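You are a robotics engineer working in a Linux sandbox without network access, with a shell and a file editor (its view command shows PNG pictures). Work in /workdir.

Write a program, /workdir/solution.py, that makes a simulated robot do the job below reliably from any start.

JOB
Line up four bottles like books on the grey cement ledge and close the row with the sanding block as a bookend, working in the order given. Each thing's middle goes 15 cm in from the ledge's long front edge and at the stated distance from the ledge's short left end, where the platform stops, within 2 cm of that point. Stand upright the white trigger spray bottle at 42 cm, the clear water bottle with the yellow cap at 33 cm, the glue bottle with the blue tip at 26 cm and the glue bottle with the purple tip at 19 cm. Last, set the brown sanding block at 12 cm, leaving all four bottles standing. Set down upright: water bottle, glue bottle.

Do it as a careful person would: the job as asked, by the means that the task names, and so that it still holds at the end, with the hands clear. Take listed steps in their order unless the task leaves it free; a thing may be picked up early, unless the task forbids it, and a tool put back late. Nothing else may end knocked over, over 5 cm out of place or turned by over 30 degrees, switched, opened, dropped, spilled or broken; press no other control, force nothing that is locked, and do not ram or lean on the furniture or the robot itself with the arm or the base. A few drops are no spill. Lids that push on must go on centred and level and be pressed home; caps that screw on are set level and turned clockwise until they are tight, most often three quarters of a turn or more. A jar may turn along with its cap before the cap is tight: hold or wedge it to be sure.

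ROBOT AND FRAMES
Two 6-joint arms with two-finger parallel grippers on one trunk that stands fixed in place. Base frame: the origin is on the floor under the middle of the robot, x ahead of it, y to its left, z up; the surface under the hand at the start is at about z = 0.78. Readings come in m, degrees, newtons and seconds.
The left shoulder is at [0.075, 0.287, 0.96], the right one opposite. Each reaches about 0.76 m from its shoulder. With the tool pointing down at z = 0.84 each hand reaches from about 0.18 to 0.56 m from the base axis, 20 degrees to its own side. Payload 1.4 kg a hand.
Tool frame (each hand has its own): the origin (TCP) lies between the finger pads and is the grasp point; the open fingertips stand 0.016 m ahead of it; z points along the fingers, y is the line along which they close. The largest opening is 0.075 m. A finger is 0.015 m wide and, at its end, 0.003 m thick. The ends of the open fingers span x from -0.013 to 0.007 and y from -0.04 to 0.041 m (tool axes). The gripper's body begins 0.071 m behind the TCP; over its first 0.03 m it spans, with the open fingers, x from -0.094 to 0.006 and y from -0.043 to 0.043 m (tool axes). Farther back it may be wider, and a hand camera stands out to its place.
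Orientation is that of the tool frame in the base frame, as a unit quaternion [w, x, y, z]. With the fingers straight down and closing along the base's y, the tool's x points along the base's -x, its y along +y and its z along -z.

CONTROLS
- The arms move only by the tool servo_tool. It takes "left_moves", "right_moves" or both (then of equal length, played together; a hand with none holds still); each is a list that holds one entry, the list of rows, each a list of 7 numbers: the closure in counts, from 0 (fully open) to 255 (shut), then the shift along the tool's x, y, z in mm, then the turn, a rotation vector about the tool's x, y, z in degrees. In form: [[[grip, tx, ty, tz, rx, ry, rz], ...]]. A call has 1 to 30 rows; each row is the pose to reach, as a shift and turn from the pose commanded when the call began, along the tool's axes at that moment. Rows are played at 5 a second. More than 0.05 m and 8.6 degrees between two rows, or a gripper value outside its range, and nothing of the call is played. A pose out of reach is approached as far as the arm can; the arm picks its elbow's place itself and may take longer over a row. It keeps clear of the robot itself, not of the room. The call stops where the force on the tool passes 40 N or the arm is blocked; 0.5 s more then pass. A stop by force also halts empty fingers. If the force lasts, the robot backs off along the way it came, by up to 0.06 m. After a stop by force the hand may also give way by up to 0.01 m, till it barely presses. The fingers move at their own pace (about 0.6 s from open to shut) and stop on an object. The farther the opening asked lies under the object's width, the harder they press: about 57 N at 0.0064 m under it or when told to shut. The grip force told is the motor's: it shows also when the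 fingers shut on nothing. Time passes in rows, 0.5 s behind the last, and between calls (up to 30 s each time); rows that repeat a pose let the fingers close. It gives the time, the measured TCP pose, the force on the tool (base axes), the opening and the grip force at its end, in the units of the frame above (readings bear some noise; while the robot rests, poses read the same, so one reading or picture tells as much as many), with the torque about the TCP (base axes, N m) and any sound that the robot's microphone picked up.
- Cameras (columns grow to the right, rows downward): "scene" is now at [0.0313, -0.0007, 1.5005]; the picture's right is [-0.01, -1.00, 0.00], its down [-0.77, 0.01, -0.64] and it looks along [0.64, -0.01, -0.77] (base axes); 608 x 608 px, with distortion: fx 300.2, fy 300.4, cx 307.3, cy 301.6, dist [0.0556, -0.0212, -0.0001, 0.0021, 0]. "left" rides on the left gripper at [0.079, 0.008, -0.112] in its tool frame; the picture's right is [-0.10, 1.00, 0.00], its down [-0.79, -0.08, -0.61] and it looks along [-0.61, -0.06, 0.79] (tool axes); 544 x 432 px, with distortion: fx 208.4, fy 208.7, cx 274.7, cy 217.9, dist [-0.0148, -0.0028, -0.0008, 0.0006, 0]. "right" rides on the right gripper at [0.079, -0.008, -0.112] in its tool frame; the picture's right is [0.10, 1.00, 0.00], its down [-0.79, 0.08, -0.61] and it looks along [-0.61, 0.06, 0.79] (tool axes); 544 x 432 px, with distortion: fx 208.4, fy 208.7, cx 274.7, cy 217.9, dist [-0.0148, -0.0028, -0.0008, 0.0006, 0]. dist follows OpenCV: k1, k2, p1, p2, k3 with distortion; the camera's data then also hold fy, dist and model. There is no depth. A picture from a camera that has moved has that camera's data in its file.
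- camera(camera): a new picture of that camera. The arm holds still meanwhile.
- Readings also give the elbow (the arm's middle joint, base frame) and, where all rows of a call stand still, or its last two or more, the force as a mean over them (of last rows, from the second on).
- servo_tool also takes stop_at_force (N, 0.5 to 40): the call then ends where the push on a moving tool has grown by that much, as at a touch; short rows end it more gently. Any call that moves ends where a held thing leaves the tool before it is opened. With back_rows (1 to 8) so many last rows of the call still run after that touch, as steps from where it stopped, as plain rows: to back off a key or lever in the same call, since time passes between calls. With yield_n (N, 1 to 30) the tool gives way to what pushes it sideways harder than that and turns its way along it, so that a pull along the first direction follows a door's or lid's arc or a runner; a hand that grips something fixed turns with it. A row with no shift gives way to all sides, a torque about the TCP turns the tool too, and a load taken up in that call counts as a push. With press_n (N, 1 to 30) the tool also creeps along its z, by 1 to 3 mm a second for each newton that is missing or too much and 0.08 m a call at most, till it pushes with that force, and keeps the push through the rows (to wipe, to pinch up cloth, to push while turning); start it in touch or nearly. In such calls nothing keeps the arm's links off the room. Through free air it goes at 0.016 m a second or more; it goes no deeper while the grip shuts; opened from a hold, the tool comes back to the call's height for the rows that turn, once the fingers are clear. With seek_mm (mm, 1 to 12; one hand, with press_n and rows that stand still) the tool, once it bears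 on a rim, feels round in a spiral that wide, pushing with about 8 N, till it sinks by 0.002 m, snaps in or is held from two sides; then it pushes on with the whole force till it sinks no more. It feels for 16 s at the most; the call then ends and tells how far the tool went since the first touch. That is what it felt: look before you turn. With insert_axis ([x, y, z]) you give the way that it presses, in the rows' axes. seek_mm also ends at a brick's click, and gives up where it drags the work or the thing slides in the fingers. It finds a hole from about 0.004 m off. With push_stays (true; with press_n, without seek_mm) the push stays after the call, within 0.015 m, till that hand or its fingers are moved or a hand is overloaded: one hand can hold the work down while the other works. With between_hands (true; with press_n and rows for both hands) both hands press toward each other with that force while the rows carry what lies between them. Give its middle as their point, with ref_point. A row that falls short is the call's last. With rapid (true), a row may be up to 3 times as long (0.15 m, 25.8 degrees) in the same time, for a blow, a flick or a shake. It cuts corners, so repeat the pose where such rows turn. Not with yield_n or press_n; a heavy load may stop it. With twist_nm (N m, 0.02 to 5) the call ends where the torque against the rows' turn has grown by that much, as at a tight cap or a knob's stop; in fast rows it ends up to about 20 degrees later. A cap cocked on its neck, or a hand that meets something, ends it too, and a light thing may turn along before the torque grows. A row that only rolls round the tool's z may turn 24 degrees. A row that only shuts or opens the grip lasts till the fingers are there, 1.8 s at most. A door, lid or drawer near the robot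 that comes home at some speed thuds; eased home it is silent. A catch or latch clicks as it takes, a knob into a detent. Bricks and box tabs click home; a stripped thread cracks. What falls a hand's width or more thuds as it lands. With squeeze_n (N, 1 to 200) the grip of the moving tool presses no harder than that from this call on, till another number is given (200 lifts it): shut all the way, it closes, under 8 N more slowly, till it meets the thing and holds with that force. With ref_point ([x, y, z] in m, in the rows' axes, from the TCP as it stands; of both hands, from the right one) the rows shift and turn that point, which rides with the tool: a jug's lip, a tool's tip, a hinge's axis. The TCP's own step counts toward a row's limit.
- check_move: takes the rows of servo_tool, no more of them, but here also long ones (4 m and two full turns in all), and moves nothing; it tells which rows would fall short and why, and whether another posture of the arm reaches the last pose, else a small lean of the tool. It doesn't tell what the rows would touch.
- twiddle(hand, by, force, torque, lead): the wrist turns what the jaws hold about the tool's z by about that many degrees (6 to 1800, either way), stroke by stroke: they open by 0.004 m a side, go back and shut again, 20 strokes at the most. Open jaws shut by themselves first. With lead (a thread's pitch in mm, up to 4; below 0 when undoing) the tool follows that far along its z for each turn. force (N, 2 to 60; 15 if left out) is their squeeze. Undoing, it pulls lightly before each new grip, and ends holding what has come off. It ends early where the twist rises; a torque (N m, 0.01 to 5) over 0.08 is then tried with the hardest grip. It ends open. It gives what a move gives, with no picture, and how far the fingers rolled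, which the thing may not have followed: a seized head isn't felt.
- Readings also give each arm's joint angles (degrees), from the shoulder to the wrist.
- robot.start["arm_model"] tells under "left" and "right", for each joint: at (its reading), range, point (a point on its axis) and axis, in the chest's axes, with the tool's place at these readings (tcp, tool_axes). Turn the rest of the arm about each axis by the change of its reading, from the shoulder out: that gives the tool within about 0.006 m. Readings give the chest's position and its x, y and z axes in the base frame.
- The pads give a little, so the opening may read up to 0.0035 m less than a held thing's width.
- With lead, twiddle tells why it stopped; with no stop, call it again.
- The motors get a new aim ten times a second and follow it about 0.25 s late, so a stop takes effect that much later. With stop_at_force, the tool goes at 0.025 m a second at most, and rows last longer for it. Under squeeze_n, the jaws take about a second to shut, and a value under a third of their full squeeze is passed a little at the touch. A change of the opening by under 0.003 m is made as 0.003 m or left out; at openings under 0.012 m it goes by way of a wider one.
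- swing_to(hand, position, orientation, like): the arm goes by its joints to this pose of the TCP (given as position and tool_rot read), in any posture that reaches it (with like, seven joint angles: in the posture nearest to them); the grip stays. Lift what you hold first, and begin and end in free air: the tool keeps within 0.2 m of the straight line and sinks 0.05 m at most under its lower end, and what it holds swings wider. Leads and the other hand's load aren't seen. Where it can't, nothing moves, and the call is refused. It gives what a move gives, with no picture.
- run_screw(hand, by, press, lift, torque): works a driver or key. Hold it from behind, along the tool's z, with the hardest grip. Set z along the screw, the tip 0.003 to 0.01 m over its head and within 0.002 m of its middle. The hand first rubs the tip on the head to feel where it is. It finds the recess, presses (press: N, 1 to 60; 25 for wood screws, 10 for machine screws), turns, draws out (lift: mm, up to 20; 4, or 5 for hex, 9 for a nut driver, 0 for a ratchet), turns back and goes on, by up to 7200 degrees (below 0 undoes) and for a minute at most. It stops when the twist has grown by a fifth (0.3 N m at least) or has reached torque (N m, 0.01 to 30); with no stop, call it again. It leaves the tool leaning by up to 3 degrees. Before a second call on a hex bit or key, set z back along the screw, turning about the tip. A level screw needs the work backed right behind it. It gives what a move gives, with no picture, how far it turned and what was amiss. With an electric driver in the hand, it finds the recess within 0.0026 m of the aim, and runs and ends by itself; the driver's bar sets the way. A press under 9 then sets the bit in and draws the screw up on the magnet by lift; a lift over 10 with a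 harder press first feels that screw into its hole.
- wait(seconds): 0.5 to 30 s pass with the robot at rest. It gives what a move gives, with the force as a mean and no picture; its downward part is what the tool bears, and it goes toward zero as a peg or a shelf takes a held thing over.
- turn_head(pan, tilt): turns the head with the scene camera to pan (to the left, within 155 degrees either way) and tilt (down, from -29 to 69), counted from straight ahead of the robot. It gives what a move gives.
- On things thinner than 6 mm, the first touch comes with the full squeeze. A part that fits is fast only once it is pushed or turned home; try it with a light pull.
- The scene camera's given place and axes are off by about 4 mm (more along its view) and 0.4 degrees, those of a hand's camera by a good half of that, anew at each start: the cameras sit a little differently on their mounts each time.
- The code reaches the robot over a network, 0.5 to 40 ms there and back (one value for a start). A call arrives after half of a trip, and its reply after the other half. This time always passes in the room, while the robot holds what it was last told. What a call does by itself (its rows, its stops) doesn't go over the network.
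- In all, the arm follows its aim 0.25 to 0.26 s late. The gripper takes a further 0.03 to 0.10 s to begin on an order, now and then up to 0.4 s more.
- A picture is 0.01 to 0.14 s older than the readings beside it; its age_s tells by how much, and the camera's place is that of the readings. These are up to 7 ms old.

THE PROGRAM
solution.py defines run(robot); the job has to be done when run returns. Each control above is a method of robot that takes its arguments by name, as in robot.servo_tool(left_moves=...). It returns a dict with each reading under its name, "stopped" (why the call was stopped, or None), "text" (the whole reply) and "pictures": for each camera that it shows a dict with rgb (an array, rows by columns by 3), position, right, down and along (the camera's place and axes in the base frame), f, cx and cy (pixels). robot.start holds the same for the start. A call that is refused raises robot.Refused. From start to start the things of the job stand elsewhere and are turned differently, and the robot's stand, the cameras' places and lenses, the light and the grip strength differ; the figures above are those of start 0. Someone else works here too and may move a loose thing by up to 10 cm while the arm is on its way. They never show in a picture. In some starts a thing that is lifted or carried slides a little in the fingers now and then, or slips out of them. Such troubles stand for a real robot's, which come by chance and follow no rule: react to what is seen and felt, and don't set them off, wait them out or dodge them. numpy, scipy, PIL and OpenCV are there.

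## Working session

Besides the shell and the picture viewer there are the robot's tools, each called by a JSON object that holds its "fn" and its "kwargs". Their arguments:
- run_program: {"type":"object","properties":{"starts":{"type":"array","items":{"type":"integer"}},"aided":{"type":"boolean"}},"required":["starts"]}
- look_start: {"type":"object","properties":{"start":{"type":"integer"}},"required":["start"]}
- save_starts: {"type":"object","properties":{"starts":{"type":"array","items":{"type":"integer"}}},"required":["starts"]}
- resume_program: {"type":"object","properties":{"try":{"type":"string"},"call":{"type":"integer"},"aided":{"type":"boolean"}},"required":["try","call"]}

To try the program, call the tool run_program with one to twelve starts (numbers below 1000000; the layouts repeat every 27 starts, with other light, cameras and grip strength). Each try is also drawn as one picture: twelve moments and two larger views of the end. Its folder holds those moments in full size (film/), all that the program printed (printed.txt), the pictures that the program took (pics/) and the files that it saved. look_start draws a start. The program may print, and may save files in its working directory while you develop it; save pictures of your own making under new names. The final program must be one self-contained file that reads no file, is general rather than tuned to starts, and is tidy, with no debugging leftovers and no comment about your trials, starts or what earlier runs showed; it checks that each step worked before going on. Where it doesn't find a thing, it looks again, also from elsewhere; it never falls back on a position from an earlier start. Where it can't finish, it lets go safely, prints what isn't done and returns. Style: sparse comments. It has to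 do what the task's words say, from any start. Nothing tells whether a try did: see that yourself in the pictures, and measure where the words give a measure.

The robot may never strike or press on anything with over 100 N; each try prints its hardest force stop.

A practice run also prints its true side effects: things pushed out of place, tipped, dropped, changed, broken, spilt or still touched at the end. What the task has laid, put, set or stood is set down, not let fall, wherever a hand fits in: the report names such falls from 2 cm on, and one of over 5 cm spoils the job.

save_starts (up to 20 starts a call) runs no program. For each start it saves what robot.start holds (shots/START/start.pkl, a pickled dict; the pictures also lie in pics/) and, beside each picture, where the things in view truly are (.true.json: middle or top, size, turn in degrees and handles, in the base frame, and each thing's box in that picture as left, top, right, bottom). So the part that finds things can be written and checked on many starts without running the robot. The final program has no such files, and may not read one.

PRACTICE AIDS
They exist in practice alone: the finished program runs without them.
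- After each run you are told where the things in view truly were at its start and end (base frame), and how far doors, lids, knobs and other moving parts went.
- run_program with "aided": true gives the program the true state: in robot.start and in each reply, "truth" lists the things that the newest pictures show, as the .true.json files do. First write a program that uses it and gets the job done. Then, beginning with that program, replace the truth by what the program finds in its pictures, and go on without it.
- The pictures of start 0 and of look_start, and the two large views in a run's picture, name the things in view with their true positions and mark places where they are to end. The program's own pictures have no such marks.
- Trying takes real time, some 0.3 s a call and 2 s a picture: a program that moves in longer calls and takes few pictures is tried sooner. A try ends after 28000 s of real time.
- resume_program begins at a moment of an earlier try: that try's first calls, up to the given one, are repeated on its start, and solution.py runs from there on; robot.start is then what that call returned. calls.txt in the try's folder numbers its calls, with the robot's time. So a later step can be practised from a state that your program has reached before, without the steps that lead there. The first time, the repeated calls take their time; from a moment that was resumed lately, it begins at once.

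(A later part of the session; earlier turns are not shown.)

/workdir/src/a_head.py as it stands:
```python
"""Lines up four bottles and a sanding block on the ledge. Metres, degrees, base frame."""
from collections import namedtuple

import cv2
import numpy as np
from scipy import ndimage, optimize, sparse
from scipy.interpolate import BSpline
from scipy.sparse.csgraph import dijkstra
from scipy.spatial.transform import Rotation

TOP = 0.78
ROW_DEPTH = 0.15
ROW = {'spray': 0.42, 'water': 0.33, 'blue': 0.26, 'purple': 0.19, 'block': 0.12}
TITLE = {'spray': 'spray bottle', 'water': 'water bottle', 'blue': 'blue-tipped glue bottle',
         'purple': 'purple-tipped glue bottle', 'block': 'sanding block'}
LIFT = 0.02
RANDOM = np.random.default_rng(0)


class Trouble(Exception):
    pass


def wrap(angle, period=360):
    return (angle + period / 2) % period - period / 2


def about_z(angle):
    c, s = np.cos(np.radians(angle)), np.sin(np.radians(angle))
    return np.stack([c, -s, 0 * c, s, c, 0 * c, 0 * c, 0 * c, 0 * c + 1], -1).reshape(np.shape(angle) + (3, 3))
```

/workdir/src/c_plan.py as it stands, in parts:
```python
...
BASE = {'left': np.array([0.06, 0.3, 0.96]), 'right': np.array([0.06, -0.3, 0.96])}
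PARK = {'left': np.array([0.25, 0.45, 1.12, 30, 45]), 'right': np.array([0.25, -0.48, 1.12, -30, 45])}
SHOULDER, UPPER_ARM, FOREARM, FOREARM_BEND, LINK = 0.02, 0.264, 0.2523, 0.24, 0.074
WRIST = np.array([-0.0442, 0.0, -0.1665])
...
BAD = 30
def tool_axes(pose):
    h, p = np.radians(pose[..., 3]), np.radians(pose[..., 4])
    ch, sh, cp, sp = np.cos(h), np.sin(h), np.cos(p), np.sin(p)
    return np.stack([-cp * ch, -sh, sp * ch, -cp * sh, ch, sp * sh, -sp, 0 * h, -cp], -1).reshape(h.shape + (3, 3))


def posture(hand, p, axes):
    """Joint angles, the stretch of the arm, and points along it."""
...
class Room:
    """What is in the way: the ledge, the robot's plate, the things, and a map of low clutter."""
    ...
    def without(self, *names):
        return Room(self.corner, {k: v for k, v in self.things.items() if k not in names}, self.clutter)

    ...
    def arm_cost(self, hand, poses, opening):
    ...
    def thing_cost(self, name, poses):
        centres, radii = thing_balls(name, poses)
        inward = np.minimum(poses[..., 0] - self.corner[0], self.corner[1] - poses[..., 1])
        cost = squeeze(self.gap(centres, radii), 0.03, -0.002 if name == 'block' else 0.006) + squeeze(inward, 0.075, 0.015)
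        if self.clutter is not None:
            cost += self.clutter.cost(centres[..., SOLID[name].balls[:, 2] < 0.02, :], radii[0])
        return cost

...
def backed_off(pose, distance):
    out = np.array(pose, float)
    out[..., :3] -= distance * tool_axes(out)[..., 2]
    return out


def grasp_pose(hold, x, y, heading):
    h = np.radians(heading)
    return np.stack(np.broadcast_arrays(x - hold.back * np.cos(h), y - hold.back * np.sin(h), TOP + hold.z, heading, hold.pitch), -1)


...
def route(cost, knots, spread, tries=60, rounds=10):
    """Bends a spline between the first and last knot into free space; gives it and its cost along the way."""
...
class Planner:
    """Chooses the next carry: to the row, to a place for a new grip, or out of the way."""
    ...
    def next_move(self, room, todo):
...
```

```bash
cd /workdir; cat > src/e_arm.py <<'E'
# ---------------------------------------------------------------- moving

GIVE = np.degrees(1 / np.array([80, 80, 80, 10, 10, 10]))
DRAG = np.array([0.2, 0.5, 0.35, 0.26, 0.2, 0.28])


def tool_at(hand, joints):
    swing, lean, bend, nod, side, roll = np.radians(np.moveaxis(joints, -1, 0))[..., None]
    out, up = np.concatenate([np.cos(swing), np.sin(swing), 0 * swing], -1), np.array([0, 0, 1])

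    def way(angle):
        return np.sin(angle) * out + np.cos(angle) * up

    dip = lean + bend + nod
    wrist = BASE[hand] + SHOULDER * out + UPPER_ARM * way(lean) + FOREARM * way(lean + bend - FOREARM_BEND) + LINK * way(dip)
    z, normal = way(dip) * np.cos(side) + np.cross(up, out) * np.sin(side), way(dip + np.pi / 2)
    x = normal * np.cos(roll) - np.cross(z, normal) * np.sin(roll)
    axes = np.stack([x, np.cross(z, x), z], -1)
    return wrist - axes @ WRIST, axes


def sag(hand, joints):
    """How far each joint gives per newton hanging from the tool."""
    z = tool_at(hand, joints[..., None, :] + 0.01 * np.eye(7, 6))[0][..., 2]
    return (z[..., :6] - z[..., 6:]) / np.radians(0.01) * GIVE


class Arm:
    """One arm. Its joints are soft, so each is told to go ahead by what load and friction will take."""

    def __init__(self, robot, hand):
        self.robot, self.hand = robot, hand
        self.twist = np.eye(3)
        self.trim, self.sense, self.load = np.zeros(6), np.zeros(6), 0.0
        self.grip, self.opening, self.stopped = 0, 0.075, None
        self.note(robot.start)
        self.resync()

    def note(self, reply):
        w, x, y, z = reply[self.hand + '_tool_rot']
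        self.p, self.axes = np.array(reply[self.hand + '_position']), Rotation.from_quat([x, y, z, w]).as_matrix()
        self.joints = posture(self.hand, self.p, self.axes)[0]
        self.width, self.force = reply[self.hand + '_grip_width'], np.array(reply[self.hand + '_force'])

    def resync(self):
        true = self.axes @ self.twist
        self.pose = np.r_[self.p, np.degrees([np.arctan2(-true[0, 1], true[1, 1]), np.arctan2(-true[2, 0], -true[2, 2])])]
        self.aim, self.wanted = (self.p, self.axes), self.joints

    def joints_for(self, poses):
        return posture(self.hand, poses[..., :3], tool_axes(poses) @ self.twist.T)[0]

    def send(self, poses, load=None, **options):
        """Plays the poses as rows; a change of load or twist is blended in. False if the call was cut short."""
        share = np.linspace(0, 1, len(poses) + 1)[1:, None]
        joints = self.joints_for(poses) + (1 - share) * (self.wanted - self.joints_for(self.pose))
        load = self.load if load is None else load
        ahead = self.trim + (self.load + share * (load - self.load)) * sag(self.hand, joints)
        for k, step in enumerate(np.diff(np.vstack([self.wanted, joints]), axis=0)):
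            self.sense = np.clip(self.sense + step / 0.25, -1, 1)
            ahead[k] += DRAG * self.sense
        p, axes = tool_at(self.hand, joints + ahead)
        rows = np.c_[np.full(len(p), self.grip), (p - self.aim[0]) @ self.aim[1] * 1000,
                     Rotation.from_matrix(self.aim[1].T @ axes).as_rotvec(degrees=True)]
        reply = self.robot.servo_tool(**{self.hand + '_moves': [rows.round(3).tolist()]}, **options)
        self.note(reply)
        self.aim, self.pose, self.wanted, self.load = (p[-1], axes[-1]), poses[-1].copy(), joints[-1], load
        self.stopped = reply['stopped'] or next((key for key in reply if 'out of reach' in key), None)
        if self.stopped:
            self.resync()
        return not self.stopped

    def stay(self, rows=2, **options):
        return self.send(np.tile(self.pose, (rows, 1)), **options)

    def follow(self, path, step=0.036, turn=6.5, **options):
        path = np.vstack([self.pose, path])
        change = np.diff(path, axis=0)
        clock = np.r_[0, np.cumsum(np.maximum(np.linalg.norm(change[:, :3], axis=1) / step,
                                              np.linalg.norm(change[:, 3:], axis=1) / turn) + 1e-6)]
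        marks = np.linspace(0, clock[-1], int(clock[-1] / 26) + 2)
        for a, b in zip(marks, marks[1:]):
            n = np.arange(int(b - a) + 3)
            pace = np.cumsum(np.minimum(np.minimum(n + 1, len(n) - n), 3))
            times = a + (b - a) * pace / pace[-1]
            if not self.send(np.stack([np.interp(times, clock, v) for v in path.T], -1), **options):
                return False
        return True

    def weigh(self):
        """The load that the joints' lag shows."""
        give = sag(self.hand, self.joints)
        return self.load + (self.wanted - self.joints) @ give / (give @ give + 0.02)

    def settle(self, within=0.002, tries=3):
        for _ in range(tries):
            lag = self.wanted - self.joints
            if np.linalg.norm(self.pose[:3] - self.p) < within and np.abs(lag).max() < 0.8:
                break
            sense = np.clip(self.sense + lag / 0.4, -1, 1)
            self.trim = np.clip(self.trim + 0.7 * lag - 0.5 * DRAG * (sense - self.sense), -4, 4)
            self.sense = sense
            if not self.stay():
                return False
        return True

    def open(self, opening, **options):
        self.opening, self.grip = opening, round(255 * (1 - opening / 0.075))
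        self.stay(1, **options)

    def travel(self, room, target):
        """Takes the empty hand to the target by a free way."""
        def cost(poses):
            return room.arm_cost(self.hand, poses, self.opening)

        allowed = max(BAD, cost(np.stack([self.pose, target])).max() + 5)
        for rise in (0.05, 0.12, 0.0, 0.18, 0.08, 0.12):
            knots = np.linspace(self.pose, target, 6)
            knots[1:-1, 2] += rise
            path, costs = route(cost, knots, np.array([0.05, 0.05, 0.04, 18, 14]), 90, 14)
            if costs.max() < allowed:
                break
        else:
            raise Trouble(f'no free way for the {self.hand} hand')
        if not self.follow(path):
            raise Trouble(f'the {self.hand} hand was stopped: {self.stopped}')


E
cat > spy.py <<'E'
import pickle, time
class Spy:
    def __init__(s, r):
        s.r=r; s.start=r.start; s.log=[]; s.tag=''; s.truth={}; s.Refused=r.Refused; s.held=None; s.n=0; s.take(r.start)
    def take(s, rep):
        T=rep.get('truth') or []
        if isinstance(T,dict): T=T['things']
        glue=[t for t in T if t['name']=='glue bottle']
        for t in T:
            n={'spray bottle':'spray','water bottle':'water','sanding block':'block'}.get(t['name'],t['name'])
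            if n=='glue bottle':
                c=np.array(t['centre'][:2])
                if 'blue' in s.truth and 'purple' in s.truth:
                    d={k:np.linalg.norm(np.array(s.truth[k]['centre'][:2])-c) for k in ['blue','purple']}
                    n=min(d,key=d.get)
                    if s.held in d:
                        o='blue' if s.held=='purple' else 'purple'
                        n=o if d[o]<0.02 else s.held
                    elif len(glue)==2 and d[n]>0.003:
                        o=[g for g in glue if g is not t][0]
                        e={k:np.linalg.norm(np.array(s.truth[k]['centre'][:2])-o['centre'][:2]) for k in d}
                        if min(e.values())<0.003: n=max(e,key=e.get)
                else: n='blue' if round(t['centre'][1]*100)%5==4 else 'purple'
            s.truth[n]=t
    def __getattr__(s,name):
        def f(**kw):
            rep=getattr(s.r,name)(**kw); s.take(rep); s.n+=1
            s.log.append((s.tag,name,kw,{k:v for k,v in rep.items() if k not in('pictures','truth')},dict(s.truth),s.held))
            return rep
        return f
def run(robot):
    R=Spy(robot)
    try: job(R)
    finally: pickle.dump(R.log,open('log.pkl','wb'))
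E
cat > exp2.py <<'E'
YAW={'spray':0,'water':0,'blue':0,'purple':0,'block':90}
def job(R):
    arms={h:Arm(R,h) for h in BASE}
    def pose(n): t=R.truth[n]; return np.array([*t['centre'][:2],t['yaw']+180])
    def look(c,tag): R.tag=tag; R.camera(camera=c)
    def show(tag,a,n):
        t=R.truth[n]; print(f"  {tag} miss{((a.pose[:3]-a.p)*1000).round().astype(int)} W{a.load:.1f}/{a.weigh():.1f} w{a.width*1000:.1f} t-tcp{((np.array(t['centre'])-a.p)*1000).round().astype(int)} z{(t['foot_top_z'][0]-TOP)*1000:.0f} tilt{t['tilt']}")
    R.turn_head(pan=0,tilt=53); look('scene','first')
    c=R.truth['cement end']['top']; corner=np.array([c[0]-.22,c[1]+.275])
    room=lambda: Room(corner,{n:pose(n) for n in ROW})
    for h in BASE: arms[h].travel(room(),PARK[h])
    goals={n:np.array([corner[0]+ROW_DEPTH,corner[1]-ROW[n]+(0.008 if n=='block' else -0.002 if n=='purple' else 0),YAW[n]]) for n in ROW}
    P=Planner(goals); todo=list(ROW); look('scene','survey')
    for k in range(12):
        if np.linalg.norm(pose(todo[0])[:2]-goals[todo[0]][:2])<0.015: todo.pop(0)
        if not todo or any(R.truth[n]['tilt']>30 for n in ROW): break
        m=P.next_move(room(),todo); n=m.name; a=arms[m.hand]
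        print(n,m.hand,m.hold.pitch,m.path[0].round(2),m.path[-1].round(2))
        before=room().things; g=grasp_pose(m.hold,*m.path[0])+[0,0,0.003,0,0]
        R.tag='go'; a.open(m.hold.opening); a.travel(room(),backed_off(g,m.hold.way)); show('pre',a,n); a.settle()
        look(m.hand,'pre'); look('scene','pre')
        moved=[k for k in ROW if np.linalg.norm(pose(k)[:2]-before[k][:2])>0.005]
        if moved:
            print('MOVED',[(k,before[k],pose(k)) for k in moved]); a.travel(room(),PARK[m.hand]); look('scene','survey'); continue
        R.tag='in'; a.follow(g,0.012); a.settle(); look(m.hand,'at'); show('at',a,n)
        R.tag='shut'; R.held=n; a.open(0); look(m.hand,'shut'); show('shut',a,n)
        R.tag='lift'; a.follow(g+[0,0,LIFT,0,0],0.005,load={'spray':4.5,'water':4,'block':.3}.get(n,2)); show('lift',a,n)
        for i in range(4):
            w=a.weigh()
            if abs(w-a.load)<0.3: break
            a.stay(3,load=w); show('weigh',a,n)
        a.settle(); look(m.hand,'lifted'); show('lifted',a,n)
        free=room().without(n)
        def cost(p): return free.arm_cost(m.hand,grasp_pose(m.hold,*np.moveaxis(p,-1,0))+[0,0,LIFT,0,0],m.hold.width)+free.thing_cost(n,p-[0,0,m.turn])
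        knots=np.stack([np.interp(np.linspace(0,1,8),np.linspace(0,1,len(m.path)),v) for v in m.path.T],-1)
        path,cs=route(cost,knots,np.array([.012,.012,8]))
        R.tag='carry'; ok=a.follow(grasp_pose(m.hold,*path.T)+[0,0,LIFT+0.003,0,0],0.014,5)
        show('carried',a,n)
        if not ok: print('STOP',a.stopped)
        a.settle(); look(m.hand,'over'); look('scene','over'); show('over',a,n)
        R.tag='down'; a.follow(a.pose-[0,0,LIFT,0,0],0.004); show('down',a,n)
        a.send(np.linspace(a.pose,a.pose-[0,0,0.003,0,0],5),load=0); look(m.hand,'down'); show('rest',a,n)
        R.tag='open'; a.open(m.hold.opening); show('open',a,n)
        R.tag='out'; a.follow(backed_off(a.pose,m.hold.way),0.015); look(m.hand,'out'); R.held=None; a.travel(room(),PARK[m.hand])
        look('scene','survey'); print('  err',((pose(n)[:2]-m.path[-1,:2])*1000).round(),'tilt',R.truth[n]['tilt'],'yaw',pose(n)[2],'maxcost',cs.max().round(1),'trim',a.trim.round(1))
    print('.\n'*25)
E
cat src/a_head.py src/b_shapes.py src/c_plan.py src/e_arm.py spy.py exp2.py > solution.py; python3 -c "
from solution import *
p=np.array([[.4,.1,.95,-40,50],[.5,.2,.9,10,70]]); q=posture('left',p[:,:3],tool_axes(p))[0]; P,A=tool_at('left',q); print(P-p[:,:3],abs(A-tool_axes(p)).max(),sag('left',q).round(2),sag('left',q[0]).round(2))"
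```

```text
[[ 0.00000000e+00 -1.38777878e-17  0.00000000e+00]
 [-1.11022302e-16  5.55111512e-17  1.11022302e-16]] 3.885780586188048e-16 [[ 0.   -0.27 -0.28 -0.88 -0.08  0.  ]
 [ 0.   -0.3  -0.26 -1.07  0.17  0.  ]] [ 0.   -0.27 -0.28 -0.88 -0.08  0.  ]
```

{"fn": "run_program", "kwargs": {"starts": [27,32], "aided": true}}

```text
start 27: the program ran to its end; ended at 320 s after 256 calls; force stops 0; side effects: none; picture: runs/009_start27/film.png
truly, at the start (base frame, m): spray bottle middle [0.371, -0.202, 0.915], turned -90.0 degrees; cement end top [0.51, 0.08, 0.78], turned -90.0 degrees; water bottle middle [0.646, -0.141, 0.886], turned 89.0 degrees; glue bottle middle [0.58, -0.01, 0.867], turned -90.0 degrees; glue bottle middle [0.58, 0.1, 0.867], turned -90.0 degrees; sanding block middle [0.356, 0.185, 0.795], turned -90.0 degrees; spray bottle trigger middle [0.371, -0.165, 1.005], turned to -0.0 degrees (shut 0.0, open 20.0); paint brush middle [0.43, -0.35, 0.788], turned 0.0 degrees; rubber stamp middle [0.61, -0.41, 0.819], turned -75.0 degrees
truly, at the end (base frame, m): spray bottle middle [0.451, -0.057, 0.915], turned -1.0 degrees; cement end top [0.51, 0.08, 0.78], turned -90.0 degrees; water bottle middle [0.443, 0.025, 0.886], turned 75.0 degrees; glue bottle middle [0.433, 0.093, 0.867], turned -179.0 degrees; glue bottle middle [0.436, 0.161, 0.868], turned -179.0 degrees; sanding block middle [0.442, 0.246, 0.795], turned -90.0 degrees; paint brush middle [0.43, -0.35, 0.788], turned 0.0 degrees
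truly, parts that move: spray bottle trigger turns from 0 (shut) to 20 (open) degrees: -0 at the start, -0 to -0 on the way, -0 at the end
miss[-1  1  1] W0.0/-0.2 w28.8 t-tcp[  0   2 -57] z0 tilt2
  lift miss[ 2 -1 10] W2.0/2.4 w28.8 t-tcp[ -2   3 -59] z8 tilt3
  weigh miss[ 1 -1  6] W2.4/2.9 w28.8 t-tcp[ -1   3 -59] z12 tilt2
  weigh miss[-1 -1  3] W2.9/3.0 w28.8 t-tcp[ -1   2 -59] z15 tilt2
  lifted miss[-1  0 -2] W2.9/2.6 w28.8 t-tcp[  0   1 -59] z20 tilt2
  carried miss[ 0 -1 -3] W2.9/2.3 w28.8 t-tcp[ -2  -3 -52] z27 tilt3
  over miss[-1  1 -1] W2.9/2.7 w28.8 t-tcp[ -2  -3 -53] z25 tilt3
  down miss[-2  1 -3] W2.9/2.8 w28.8 t-tcp[ -2  -2 -52] z7 tilt3
  rest miss[1 0 3] W0.0/0.4 w28.8 t-tcp[ -3  -2 -51] z-1 tilt3
  open miss[2 0 3] W0.0/0.5 w53.7 t-tcp[ -6  -5 -52] z0 tilt0
  err [-8. -5.] tilt 0 yaw 45.0 maxcost 0.0 trim [ 0.   0.4 -0.5  0.7 -0.3 -0.3]
purple left 35 [  0.49   0.16 -30.  ] [  0.44   0.16 -75.  ]
  pre miss[-1  1  2] W0.0/0.4 w53.7 t-tcp[  33  -19 -115] z0 tilt0
  at miss[-2  1 -1] W0.0/-0.3 w53.7 t-tcp[ -2   1 -61] z0 tilt0
  shut miss[-2  1  0] W0.0/-0.1 w28.8 t-tcp[ -2   2 -60] z0 tilt1
  lift miss[ 2 -1  5] W2.0/2.9 w28.8 t-tcp[ -2   2 -60] z13 tilt2
  weigh miss[0 0 1] W2.9/3.1 w28.8 t-tcp[ -2   3 -61] z17 tilt1
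  lifted miss[0 0 1] W2.9/3.1 w28.8 t-tcp[ -2   3 -61] z17 tilt1
  carried miss[-1  1  0] W2.9/2.4 w28.8 t-tcp[ -1   1 -58] z20 tilt2
  over miss[-1  1  0] W2.9/2.4 w28.8 t-tcp[ -1   1 -58] z20 tilt2
  down miss[-1  1 -3] W2.9/2.3 w28.8 t-tcp[ -1   1 -57] z4 tilt2
  rest miss[ 1  1 -1] W0.0/0.0 w28.8 t-tcp[ -2   1 -57] z-1 tilt2
  open miss[ 0  0 -1] W0.0/-0.1 w53.7 t-tcp[ -5  -3 -57] z0 tilt1
  err [-4. -2.] tilt 0 yaw 1.0 maxcost 0.2 trim [-0.  -0.1 -0.1  0.1  0.   0.1]
block left 40 [  0.44   0.28 -75.  ] [  0.44   0.24 -90.  ]
  pre miss[-1  0 -1] W0.0/-0.2 w74.7 t-tcp[ 13 -52 -56] z0 tilt0
  at miss[-1  1  0] W0.0/-0.6 w74.7 t-tcp[  3 -13  -9] z0 tilt0
  shut miss[-1  1  0] W0.0/-0.3 w61.5 t-tcp[  3 -13  -9] z0 tilt0
  lift miss[1 2 3] W0.3/0.9 w61.5 t-tcp[  3 -13 -10] z15 tilt1
  weigh miss[0 1 1] W0.9/1.0 w61.5 t-tcp[  3 -13 -10] z18 tilt1
  lifted miss[0 1 1] W0.9/1.0 w61.5 t-tcp[  3 -13 -10] z18 tilt1
  carried miss[0 0 1] W0.9/0.7 w61.5 t-tcp[  2 -12 -10] z19 tilt0
  over miss[0 0 1] W0.9/0.7 w61.5 t-tcp[  2 -12 -10] z19 tilt0
  down miss[-2  0 -2] W0.9/0.4 w61.5 t-tcp[  1 -12  -9] z1 tilt1
  rest miss[-2  0 -3] W0.0/-0.6 w61.5 t-tcp[  1 -12  -9] z0 tilt1
  open miss[-2  0 -2] W0.0/-0.5 w74.5 t-tcp[  0 -12  -8] z0 tilt0
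  err [2. 3.] tilt 0 yaw 90.0 maxcost 3.7 trim [-0.  -0.1 -0.1  0.1  0.   0.1]
.
.
.
.
.
.
.
.
.
.
.
.
.
.
.
.
.
.
.
.
.
.
.
.
.

start 32: the program ran to its end; ended at 284 s after 228 calls; force stops 0; side effects: none; picture: runs/009_start32/film.png
truly, at the start (base frame, m): spray bottle middle [0.551, -0.138, 0.915], turned -90.0 degrees; cement end top [0.61, 0.08, 0.78], turned -90.0 degrees; water bottle middle [0.686, -0.093, 0.886], turned -180.0 degrees; glue bottle middle [0.68, -0.01, 0.867], turned -90.0 degrees; glue bottle middle [0.68, 0.1, 0.867], turned -90.0 degrees; sanding block middle [0.453, 0.207, 0.795], turned -90.0 degrees; paint brush middle [0.53, -0.35, 0.788], turned 0.0 degrees; spray bottle trigger middle [0.551, -0.102, 1.005], turned to -0.0 degrees (shut 0.0, open 20.0)
truly, at the end (base frame, m): spray bottle middle [0.54, -0.065, 0.915], turned -2.0 degrees; cement end top [0.61, 0.08, 0.78], turned -90.0 degrees; water bottle middle [0.531, 0.022, 0.886], turned 121.0 degrees; glue bottle middle [0.532, 0.096, 0.868], turned 179.0 degrees; glue bottle middle [0.527, 0.164, 0.867], turned 178.0 degrees; sanding block middle [0.539, 0.24, 0.795], turned -90.0 degrees; paint brush middle [0.53, -0.35, 0.788], turned 0.0 degrees
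truly, parts that move: spray bottle trigger turns from 0 (shut) to 20 (open) degrees: -0 at the start, -0 to -0 on the way, -0 at the end
t miss[ 1  4 -3] W0.0/-0.1 w28.3 t-tcp[  3   4 -59] z0 tilt1
  lift miss[ 1  2 14] W2.0/2.4 w28.3 t-tcp[  1   4 -62] z-1 tilt3
  weigh miss[ 1  2 12] W2.4/3.2 w28.3 t-tcp[  1   5 -62] z1 tilt3
  weigh miss[-1  0  3] W3.2/3.5 w28.3 t-tcp[  2   3 -62] z10 tilt2
  lifted miss[-1  1 -1] W3.2/3.1 w28.3 t-tcp[  2   3 -62] z15 tilt1
  carried miss[-1 -1 -7] W3.2/2.3 w28.3 t-tcp[  4   0 -57] z26 tilt1
  over miss[ 0  0 -1] W3.2/2.9 w28.3 t-tcp[  4   2 -57] z20 tilt1
  down miss[-1  0 -1] W3.2/3.4 w28.3 t-tcp[  4   2 -56] z1 tilt1
  rest miss[ 0  1 -1] W0.0/0.5 w28.3 t-tcp[  4   3 -54] z0 tilt1
  open miss[ 0  1 -3] W0.0/0.4 w54.3 t-tcp[  2   2 -56] z0 tilt0
  err [3. 1.] tilt 0 yaw 75.0 maxcost 0.0 trim [ 0.   0.5 -0.2  0.9 -0.2 -0.2]
purple left 50 [0.63 0.16 0.  ] [  0.54   0.16 -75.  ]
  pre miss[ 2 -1  5] W0.0/0.8 w54.3 t-tcp[ 56  -1 -99] z0 tilt0
  at miss[ 0 -1  4] W0.0/0.2 w54.3 t-tcp[  0  -1 -56] z0 tilt0
  shut miss[-2  0 -1] W0.0/-0.6 w28.1 t-tcp[ -4   1 -59] z0 tilt0
  lift miss[ 2 -1  9] W2.0/2.7 w28.1 t-tcp[ -7   2 -60] z9 tilt2
  weigh miss[ 0 -1  4] W2.7/2.9 w28.1 t-tcp[ -6   1 -60] z14 tilt1
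  lifted miss[1 0 4] W2.7/2.8 w28.1 t-tcp[ -6   2 -62] z13 tilt1
  carried miss[-1  1  0] W2.7/2.9 w28.1 t-tcp[ -4   5 -55] z21 tilt4
  over miss[-1  1  0] W2.7/2.9 w28.1 t-tcp[ -4   5 -55] z21 tilt4
  down miss[-1  1 -2] W2.7/2.3 w28.1 t-tcp[ -3   5 -54] z4 tilt4
  rest miss[2 0 1] W0.0/0.3 w28.1 t-tcp[ -4   4 -53] z-1 tilt5
  open miss[1 1 1] W0.0/0.3 w54.1 t-tcp[-12   3 -54] z0 tilt0
  err [-13.   2.] tilt 0 yaw 358.0 maxcost 0.7 trim [-0.1 -0.6  0.3 -0.2  0.1  0.1]
block left 40 [  0.45   0.21 -90.  ] [  0.54   0.24 -90.  ]
  pre miss[ 0  0 -3] W0.0/-0.1 w74.9 t-tcp[  0 -54 -58] z0 tilt0
  at miss[ 0  0 -1] W0.0/0.3 w74.9 t-tcp[  0 -15 -10] z0 tilt0
  shut miss[0 0 0] W0.0/0.4 w61.9 t-tcp[  0 -15  -9] z0 tilt0
  lift miss[2 1 4] W0.3/1.1 w61.9 t-tcp[  0 -15 -10] z15 tilt1
  weigh miss[-1  1  0] W1.1/1.2 w61.9 t-tcp[  0 -16 -10] z19 tilt0
  lifted miss[-1  1  0] W1.1/1.2 w61.9 t-tcp[  0 -16 -10] z19 tilt0
  carried miss[-3  0 -4] W1.1/0.5 w61.9 t-tcp[  0 -16  -8] z24 tilt1
  over miss[1 0 1] W1.1/1.2 w61.1 t-tcp[  0 -17 -11] z14 tilt3
  down miss[ 0  1 -3] W1.1/0.3 w61.1 t-tcp[ -1 -17  -9] z0 tilt3
  rest miss[ 0  1 -6] W0.0/-1.3 w61.1 t-tcp[ -1 -17 -10] z0 tilt3
  open miss[ 1  1 -7] W0.0/-1.5 w74.9 t-tcp[  0 -17 -13] z0 tilt0
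  err [-1. -3.] tilt 0 yaw 90.0 maxcost 5.4 trim [-0.1  0.5  0.3 -0.   0.   0.2]
.
.
.
.
.
.
.
.
.
.
.
.
.
.
.
.
.
.
.
.
.
.
.
.
.
```

```bash
cd /workdir; cat >> spy.py <<'E'
import builtins
def print(*a):
    with open('detail.txt','a') as f: builtins.print(*a,file=f)
E
sed -i "/print('.\\\\n'\*25)/d" exp2.py; tail -2 exp2.py | cut -c1-80; cat src/a_head.py src/b_shapes.py src/c_plan.py src/e_arm.py spy.py exp2.py > solution.py; grep -v "^\.$" runs/009_start27/printed.txt | head -58; ls runs/009_start27/pics | head -12
```

```text
        R.tag='out'; a.follow(backed_off(a.pose,m.hold.way),0.015); look(m.hand,
        look('scene','survey'); print('  err',((pose(n)[:2]-m.path[-1,:2])*1000)
block left 40 [  0.36   0.18 -90.  ] [  0.44   0.29 -75.  ]
  pre miss[1 0 0] W0.0/0.0 w75.0 t-tcp[  1 -54 -55] z0 tilt0
  at miss[-1  0 -1] W0.0/-0.7 w75.0 t-tcp[ -1 -15 -10] z0 tilt0
  shut miss[ 0  0 -1] W0.0/-0.7 w61.5 t-tcp[  0 -15 -10] z0 tilt0
  lift miss[2 1 2] W0.3/-0.1 w61.5 t-tcp[  0 -15 -11] z16 tilt1
  weigh miss[2 1 2] W-0.1/-0.4 w61.5 t-tcp[ -1 -16 -10] z16 tilt1
  lifted miss[1 0 1] W-0.1/0.2 w61.5 t-tcp[ -1 -14 -11] z17 tilt1
  carried miss[ 2 -1  2] W-0.1/0.9 w61.5 t-tcp[  4 -18 -10] z16 tilt1
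  over miss[ 0 -1  1] W-0.1/-0.2 w61.5 t-tcp[  4 -18 -10] z18 tilt0
  down miss[-2 -1 -2] W-0.1/-0.6 w61.5 t-tcp[  4 -19 -10] z1 tilt0
  rest miss[-2 -1 -4] W0.0/-0.6 w61.5 t-tcp[  5 -19 -10] z0 tilt0
  open miss[-2 -1 -3] W0.0/-0.5 w75.0 t-tcp[  5 -19  -9] z0 tilt0
  err [ 3. -3.] tilt 0 yaw 105.0 maxcost 0.1 trim [ 0.  -0.1 -0.4  0.1 -0.4  0.1]
spray left 62 [  0.37  -0.2  -90.  ] [ 0.44 -0.06  0.  ]
  pre miss[ 0  0 -4] W0.0/-0.9 w60.0 t-tcp[   0  -80 -166] z0 tilt0
  at miss[0 0 3] W0.0/0.4 w60.0 t-tcp[   0    0 -117] z0 tilt0
  shut miss[0 1 2] W0.0/0.3 w24.0 t-tcp[   2    1 -118] z0 tilt1
  lift miss[ 0  0 19] W4.5/5.5 w24.0 t-tcp[  -1    5 -120] z-1 tilt3
  weigh miss[-1 -1 17] W5.5/6.9 w24.0 t-tcp[  -2    5 -121] z-1 tilt3
  weigh miss[-2  1 14] W6.9/7.9 w24.0 t-tcp[  -1    4 -121] z2 tilt2
  weigh miss[-3  2  9] W7.9/8.4 w24.0 t-tcp[  -1    3 -122] z7 tilt2
  weigh miss[-4  3  7] W8.4/8.6 w24.0 t-tcp[   0    2 -122] z10 tilt1
  lifted miss[0 0 0] W8.4/8.1 w24.0 t-tcp[  -1    0 -122] z17 tilt1
  carried miss[ 3  1 -4] W8.4/8.5 w24.0 t-tcp[   9    4 -119] z24 tilt1
  over miss[0 1 1] W8.4/8.8 w24.0 t-tcp[   9    6 -118] z19 tilt2
  down miss[-1  1  0] W8.4/9.0 w24.0 t-tcp[   8    6 -119] z-1 tilt2
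  rest miss[-1  2  1] W0.0/-0.1 w24.0 t-tcp[   9    7 -115] z-1 tilt2
  open miss[0 2 0] W0.0/-0.1 w60.0 t-tcp[  11   12 -117] z0 tilt0
  err [11. 10.] tilt 0 yaw 179.0 maxcost 0.7 trim [ 0.1  0.6 -0.3  0.5  0.5 -0.1]
water right 65 [ 0.65 -0.14  0.  ] [  0.44   0.03 -15.  ]
  pre miss[0 0 2] W0.0/-0.1 w58.0 t-tcp[  64    0 -130] z0 tilt0
  at miss[ 1  0 -1] W0.0/-0.3 w58.0 t-tcp[   1    0 -102] z0 tilt0
  shut miss[ 0  0 -2] W0.0/-0.3 w30.5 t-tcp[   0    1 -102] z0 tilt0
  lift miss[ 1 -1  4] W4.0/4.3 w30.2 t-tcp[  -2   -2 -105] z11 tilt2
  lifted miss[0 0 1] W4.0/4.3 w30.2 t-tcp[  -1   -1 -105] z13 tilt1
  carried miss[ 1 -1 -2] W4.0/4.0 w30.0 t-tcp[  6 -11 -96] z24 tilt5
  over miss[-1 -1  0] W4.0/4.2 w30.0 t-tcp[  5 -12 -95] z23 tilt6
  down miss[-1 -1 -2] W4.0/3.9 w30.0 t-tcp[  6 -12 -95] z4 tilt6
  rest miss[ 0 -1  3] W0.0/0.5 w30.0 t-tcp[  5 -12 -94] z-2 tilt5
  open miss[0 1 3] W0.0/0.2 w58.0 t-tcp[  8 -19 -95] z0 tilt0
  err [  8. -21.] tilt 0 yaw 255.0 maxcost 1.3 trim [-0.1  0.  -0.  -0.  -0.3  0.3]
water left 50 [  0.45   0.   -90.  ] [ 4.4e-01  3.0e-02 -9.0e+01]
  pre miss[ 0 -3  4] W0.0/0.9 w57.0 t-tcp[   0  -57 -144] z0 tilt0
  at miss[0 0 0] W0.0/-0.1 w57.0 t-tcp[   0    0 -103] z0 tilt0
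  shut miss[-1  0  1] W0.0/0.1 w30.5 t-tcp[   1    0 -100] z0 tilt0
  lift miss[-1  0  3] W4.0/4.6 w30.5 t-tcp[   0    0 -102] z17 tilt1
  weigh miss[-1  1  1] W4.6/5.2 w30.7 t-tcp[   2    1 -102] z18 tilt1
  weigh miss[-3  2  0] W5.2/5.4 w30.7 t-tcp[   2    1 -103] z19 tilt1
  lifted miss[ 0  1 -1] W5.2/4.7 w30.7 t-tcp[   2    1 -103] z20 tilt1
  carried miss[ 1 -1  1] W5.2/5.2 w30.7 t-tcp[   0   -2 -103] z18 tilt1
  over miss[ 1 -1  1] W5.2/5.2 w30.7 t-tcp[   0   -2 -103] z18 tilt1
  down miss[ 0 -1 -3] W5.2/5.2 w30.7 t-tcp[   1   -2 -103] z2 tilt1
  rest miss[ 1 -1 -2] W0.0/-0.4 w30.7 t-tcp[   2   -1 -100] z0 tilt1
  open miss[ 1 -1 -2] W0.0/-0.5 w57.8 t-tcp[   4   -1 -100] z0 tilt0
  err [ 3. -0.] tilt 0 yaw 255.0 maxcost 47.1 trim [ 0.  -0.2  0.3  0.4 -0.1 -0.1]
blue left 50 [ 5.8e-01 -1.0e-02 -6.0e+01] [  0.5    0.13 -75.  ]
  pre miss[ 2 -1  2] W0.0/-0.1 w53.7 t-tcp[  28  -48 -103] z0 tilt0
  at miss[ 1  0 -1] W0.0/0.1 w53.7 t-tcp[  1   0 -60] z0 tilt0
000_left.json
000_left.png
000_right.json
000_right.png
000_scene.json
000_scene.png
002_scene.json
002_scene.png
006_scene.json
006_scene.png
010_left.json
010_left.png
```

{"fn": "run_program", "kwargs": {"starts": [28,30,33,35,40,42,47,50], "aided": true}}

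```text
start 28: the program crashed; ended at 42 s after 30 calls; force stops 1, the hardest at 101 N; side effects: none; picture: runs/010_start28/film.png
truly, at the start (base frame, m): spray bottle middle [0.466, -0.204, 0.915], turned -90.0 degrees; cement end top [0.51, 0.13, 0.78], turned -90.0 degrees; water bottle middle [0.57, -0.07, 0.886], turned -90.0 degrees; glue bottle middle [0.58, 0.04, 0.867], turned -90.0 degrees; glue bottle middle [0.58, 0.15, 0.867], turned -90.0 degrees; sanding block middle [0.337, 0.098, 0.795], turned -90.0 degrees; paint brush middle [0.43, -0.3, 0.788], turned 0.0 degrees; spray bottle trigger middle [0.466, -0.167, 1.005], turned to -0.0 degrees (shut 0.0, open 20.0); lid middle [0.57, -0.07, 0.99], turned -90.0 degrees; rubber stamp middle [0.61, -0.36, 0.819], turned -75.0 degrees
truly, at the end (base frame, m): spray bottle middle [0.466, -0.204, 0.915], turned -90.0 degrees; cement end top [0.51, 0.13, 0.78], turned -90.0 degrees; water bottle middle [0.57, -0.07, 0.886], turned -90.0 degrees; glue bottle middle [0.58, 0.04, 0.867], turned -90.0 degrees; glue bottle middle [0.58, 0.15, 0.867], turned -90.0 degrees; sanding block middle [0.368, 0.108, 0.795], turned -79.0 degrees; lid middle [0.57, -0.07, 0.99], turned -90.0 degrees; spray bottle trigger middle [0.466, -0.167, 1.005], turned to -0.0 degrees (shut 0.0, open 20.0); paint brush middle [0.43, -0.3, 0.788], turned 0.0 degrees
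truly, parts that move: spray bottle trigger turns from 0 (shut) to 20 (open) degrees: -0 at the start, -0 to -0 on the way, -0 at the end
Traceback (most recent call last):
  File "solution.py", line 584, in run
    try: job(R)
         ~~~^^^
  File "solution.py", line 629, in job
    R.tag='down'; a.follow(a.pose-[0,0,LIFT,0,0],0.004); show('down',a,n)
                  ~~~~~~~~^^^^^^^^^^^^^^^^^^^^^^^^^^^^^
  File "solution.py", line 509, in follow
    if not self.send(np.stack([np.interp(times, clock, v) for v in path.T], -1), **options):
           ~~~~~~~~~^^^^^^^^^^^^^^^^^^^^^^^^^^^^^^^^^^^^^^^^^^^^^^^^^^^^^^^^^^^^^^^^^^^^^^^
  File "solution.py", line 488, in send
    reply = self.robot.servo_tool(**{self.hand + '_moves': [rows.round(3).tolist()]}, **options)
  File "solution.py", line 578, in f
    rep=getattr(s.r,name)(**kw); s.take(rep); s.n+=1
Refused: row 1 steps farther than a row can; nothing moved

start 30: the program ran to its end; ended at 315 s after 249 calls; force stops 0; side effects: none; picture: runs/010_start30/film.png
truly, at the start (base frame, m): spray bottle middle [0.433, -0.307, 0.915], turned -90.0 degrees; cement end top [0.56, 0.03, 0.78], turned -90.0 degrees; water bottle middle [0.691, -0.183, 0.886], turned 91.0 degrees; glue bottle middle [0.63, -0.06, 0.867], turned -90.0 degrees; glue bottle middle [0.63, 0.05, 0.867], turned -90.0 degrees; sanding block middle [0.395, 0.09, 0.795], turned -90.0 degrees; spray bottle trigger middle [0.433, -0.27, 1.005], turned to -0.0 degrees (shut 0.0, open 20.0); paint brush middle [0.48, -0.4, 0.788], turned 0.0 degrees
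truly, at the end (base frame, m): spray bottle middle [0.495, -0.106, 0.915], turned -180.0 degrees; cement end top [0.56, 0.03, 0.78], turned -90.0 degrees; water bottle middle [0.488, -0.014, 0.886], turned 62.0 degrees; glue bottle middle [0.49, 0.045, 0.867], turned 0.0 degrees; glue bottle middle [0.482, 0.117, 0.867], turned 179.0 degrees; sanding block middle [0.492, 0.193, 0.795], turned -91.0 degrees; paint brush middle [0.48, -0.4, 0.788], turned 0.0 degrees
truly, parts that move: spray bottle trigger turns from 0 (shut) to 20 (open) degrees: -0 at the start, -0 to -0 on the way, -0 at the end

start 33: the program ran to its end; ended at 294 s after 228 calls; force stops 0; side effects: none; picture: runs/010_start33/film.png
truly, at the start (base frame, m): spray bottle middle [0.445, -0.206, 0.915], turned -90.0 degrees; cement end top [0.61, 0.13, 0.78], turned -90.0 degrees; water bottle middle [0.719, -0.067, 0.886], turned -1.0 degrees; glue bottle middle [0.68, 0.04, 0.867], turned -90.0 degrees; glue bottle middle [0.68, 0.15, 0.867], turned -90.0 degrees; sanding block middle [0.418, 0.055, 0.795], turned -90.0 degrees; spray bottle trigger middle [0.445, -0.17, 1.005], turned to -0.0 degrees (shut 0.0, open 20.0); paint brush middle [0.53, -0.3, 0.788], turned 0.0 degrees; rubber stamp middle [0.71, -0.36, 0.819], turned -75.0 degrees; ink pad middle [0.74, -0.21, 0.788], turned -90.0 degrees
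truly, at the end (base frame, m): spray bottle middle [0.538, -0.01, 0.915], turned -1.0 degrees; cement end top [0.61, 0.13, 0.78], turned -90.0 degrees; water bottle middle [0.536, 0.077, 0.886], turned -44.0 degrees; glue bottle middle [0.545, 0.15, 0.867], turned 180.0 degrees; glue bottle middle [0.547, 0.215, 0.867], turned -180.0 degrees; sanding block middle [0.541, 0.291, 0.795], turned -91.0 degrees
truly, parts that move: spray bottle trigger turns from 0 (shut) to 20 (open) degrees: -0 at the start, -0 to -0 on the way, -0 at the end

start 35: the program ran to its end; ended at 294 s after 231 calls; force stops 0; side effects: none; picture: runs/010_start35/film.png
truly, at the start (base frame, m): spray bottle middle [0.526, -0.16, 0.915], turned -90.0 degrees; cement end top [0.56, 0.08, 0.78], turned -90.0 degrees; water bottle middle [0.62, -0.12, 0.886], turned -90.0 degrees; glue bottle middle [0.63, -0.01, 0.867], turned -90.0 degrees; glue bottle middle [0.63, 0.1, 0.867], turned -90.0 degrees; sanding block middle [0.405, 0.182, 0.795], turned -90.0 degrees; paint brush middle [0.48, -0.35, 0.788], turned 0.0 degrees; spray bottle trigger middle [0.526, -0.124, 1.005], turned to -0.0 degrees (shut 0.0, open 20.0); ink pad middle [0.69, -0.26, 0.788], turned -90.0 degrees; rubber stamp middle [0.66, -0.41, 0.819], turned -75.0 degrees; lid middle [0.62, -0.12, 0.99], turned -90.0 degrees; tile shard middle [0.841, -0.347, 0.775], turned -90.0 degrees
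truly, at the end (base frame, m): spray bottle middle [0.487, -0.063, 0.915], turned -1.0 degrees; cement end top [0.56, 0.08, 0.78], turned -90.0 degrees; water bottle middle [0.487, 0.033, 0.886], turned -135.0 degrees; glue bottle middle [0.487, 0.096, 0.867], turned -179.0 degrees; glue bottle middle [0.481, 0.162, 0.868], turned -179.0 degrees; sanding block middle [0.491, 0.245, 0.795], turned -90.0 degrees; paint brush middle [0.48, -0.35, 0.788], turned 0.0 degrees
truly, parts that move: spray bottle trigger turns from 0 (shut) to 20 (open) degrees: -0 at the start, -0 to -0 on the way, -0 at the end

start 40: the program ran to its end; ended at 334 s after 272 calls; force stops 0; side effects: none; picture: runs/010_start40/film.png
truly, at the start (base frame, m): spray bottle middle [0.531, -0.277, 0.915], turned -90.0 degrees; cement end top [0.61, 0.03, 0.78], turned -90.0 degrees; water bottle middle [0.685, -0.141, 0.886], turned -5.0 degrees; glue bottle middle [0.68, -0.06, 0.867], turned -90.0 degrees; glue bottle middle [0.68, 0.05, 0.867], turned -90.0 degrees; sanding block middle [0.416, 0.057, 0.795], turned -90.0 degrees; spray bottle trigger middle [0.531, -0.24, 1.005], turned to -0.0 degrees (shut 0.0, open 20.0); paint brush middle [0.53, -0.4, 0.788], turned 0.0 degrees
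truly, at the end (base frame, m): spray bottle middle [0.542, -0.122, 0.915], turned -35.0 degrees; cement end top [0.61, 0.03, 0.78], turned -90.0 degrees; water bottle middle [0.536, -0.025, 0.886], turned -81.0 degrees; glue bottle middle [0.536, 0.045, 0.867], turned -179.0 degrees; glue bottle middle [0.539, 0.11, 0.867], turned -179.0 degrees; sanding block middle [0.543, 0.187, 0.795], turned -91.0 degrees; paint brush middle [0.53, -0.4, 0.788], turned 0.0 degrees
truly, parts that move: spray bottle trigger turns from 0 (shut) to 20 (open) degrees: -0 at the start, -0 to -0 on the way, -0 at the end

start 42: the program ran to its end; ended at 292 s after 230 calls; force stops 0; side effects: none; picture: runs/010_start42/film.png
truly, at the start (base frame, m): spray bottle middle [0.392, -0.221, 0.915], turned -90.0 degrees; cement end top [0.51, 0.08, 0.78], turned -90.0 degrees; water bottle middle [0.59, -0.101, 0.886], turned 0.0 degrees; glue bottle middle [0.58, -0.01, 0.867], turned -90.0 degrees; glue bottle middle [0.58, 0.1, 0.867], turned -90.0 degrees; sanding block middle [0.323, 0.084, 0.795], turned -90.0 degrees; spray bottle trigger middle [0.392, -0.184, 1.005], turned to -0.0 degrees (shut 0.0, open 20.0); paint brush middle [0.43, -0.35, 0.788], turned 0.0 degrees; lid middle [0.59, -0.101, 0.99], turned 0.0 degrees; rubber stamp middle [0.61, -0.41, 0.819], turned -75.0 degrees
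truly, at the end (base frame, m): spray bottle middle [0.439, -0.06, 0.915], turned -1.0 degrees; cement end top [0.51, 0.08, 0.78], turned -90.0 degrees; water bottle middle [0.433, 0.025, 0.886], turned 13.0 degrees; glue bottle middle [0.437, 0.093, 0.868], turned 180.0 degrees; glue bottle middle [0.439, 0.166, 0.867], turned -180.0 degrees; sanding block middle [0.441, 0.242, 0.795], turned -90.0 degrees; paint brush middle [0.43, -0.35, 0.788], turned 0.0 degrees; spray bottle trigger middle [0.403, -0.06, 1.005], turned to -0.0 degrees (shut 0.0, open 20.0)
truly, parts that move: spray bottle trigger turns from 0 (shut) to 20 (open) degrees: -0 at the start, -0 to -0 on the way, -0 at the end

start 47: the program ran to its end; ended at 326 s after 265 calls; force stops 0; side effects: none; picture: runs/010_start47/film.png
truly, at the start (base frame, m): spray bottle middle [0.566, -0.218, 0.915], turned -90.0 degrees; cement end top [0.61, 0.08, 0.78], turned -90.0 degrees; water bottle middle [0.67, -0.12, 0.886], turned -90.0 degrees; glue bottle middle [0.68, -0.01, 0.867], turned -90.0 degrees; glue bottle middle [0.68, 0.1, 0.867], turned -90.0 degrees; sanding block middle [0.436, 0.131, 0.795], turned -90.0 degrees; paint brush middle [0.53, -0.35, 0.788], turned 0.0 degrees; spray bottle trigger middle [0.566, -0.181, 1.005], turned to -0.0 degrees (shut 0.0, open 20.0)
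truly, at the end (base frame, m): spray bottle middle [0.539, -0.063, 0.915], turned 0.0 degrees; cement end top [0.61, 0.08, 0.78], turned -90.0 degrees; water bottle middle [0.548, 0.015, 0.886], turned -138.0 degrees; glue bottle middle [0.538, 0.093, 0.867], turned -180.0 degrees; glue bottle middle [0.538, 0.163, 0.867], turned 180.0 degrees; sanding block middle [0.539, 0.242, 0.795], turned -90.0 degrees; paint brush middle [0.53, -0.35, 0.788], turned 0.0 degrees
truly, parts that move: spray bottle trigger turns from 0 (shut) to 20 (open) degrees: -0 at the start, -0 to -0 on the way, -0 at the end

start 50: the program ran to its end; ended at 418 s after 369 calls; force stops 0; side effects: none; picture: runs/010_start50/film.png
truly, at the start (base frame, m): spray bottle middle [0.474, -0.091, 0.915], turned -90.0 degrees; cement end top [0.56, 0.13, 0.78], turned -90.0 degrees; water bottle middle [0.722, -0.045, 0.886], turned -175.0 degrees; glue bottle middle [0.63, 0.04, 0.867], turned -90.0 degrees; glue bottle middle [0.63, 0.15, 0.867], turned -90.0 degrees; sanding block middle [0.388, 0.134, 0.795], turned -90.0 degrees; paint brush middle [0.48, -0.3, 0.788], turned 0.0 degrees; rubber stamp middle [0.66, -0.36, 0.819], turned -75.0 degrees; spray bottle trigger middle [0.474, -0.055, 1.005], turned to -0.0 degrees (shut 0.0, open 20.0); ink pad middle [0.69, -0.21, 0.788], turned -90.0 degrees; lid middle [0.722, -0.045, 0.99], turned -175.0 degrees; tile shard middle [0.841, -0.297, 0.775], turned -90.0 degrees
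truly, at the end (base frame, m): spray bottle middle [0.492, 0.002, 0.915], turned -3.0 degrees; cement end top [0.56, 0.13, 0.78], turned -90.0 degrees; water bottle middle [0.722, -0.045, 0.886], turned -175.0 degrees; glue bottle middle [0.479, 0.175, 0.867], turned -152.0 degrees; glue bottle middle [0.63, 0.15, 0.867], turned -90.0 degrees; sanding block middle [0.437, 0.329, 0.795], turned -74.0 degrees; paint brush middle [0.48, -0.3, 0.788], turned 0.0 degrees
truly, parts that move: spray bottle trigger turns from 0 (shut) to 20 (open) degrees: -0 at the start, -0 to -0 on the way, -0 at the end
```

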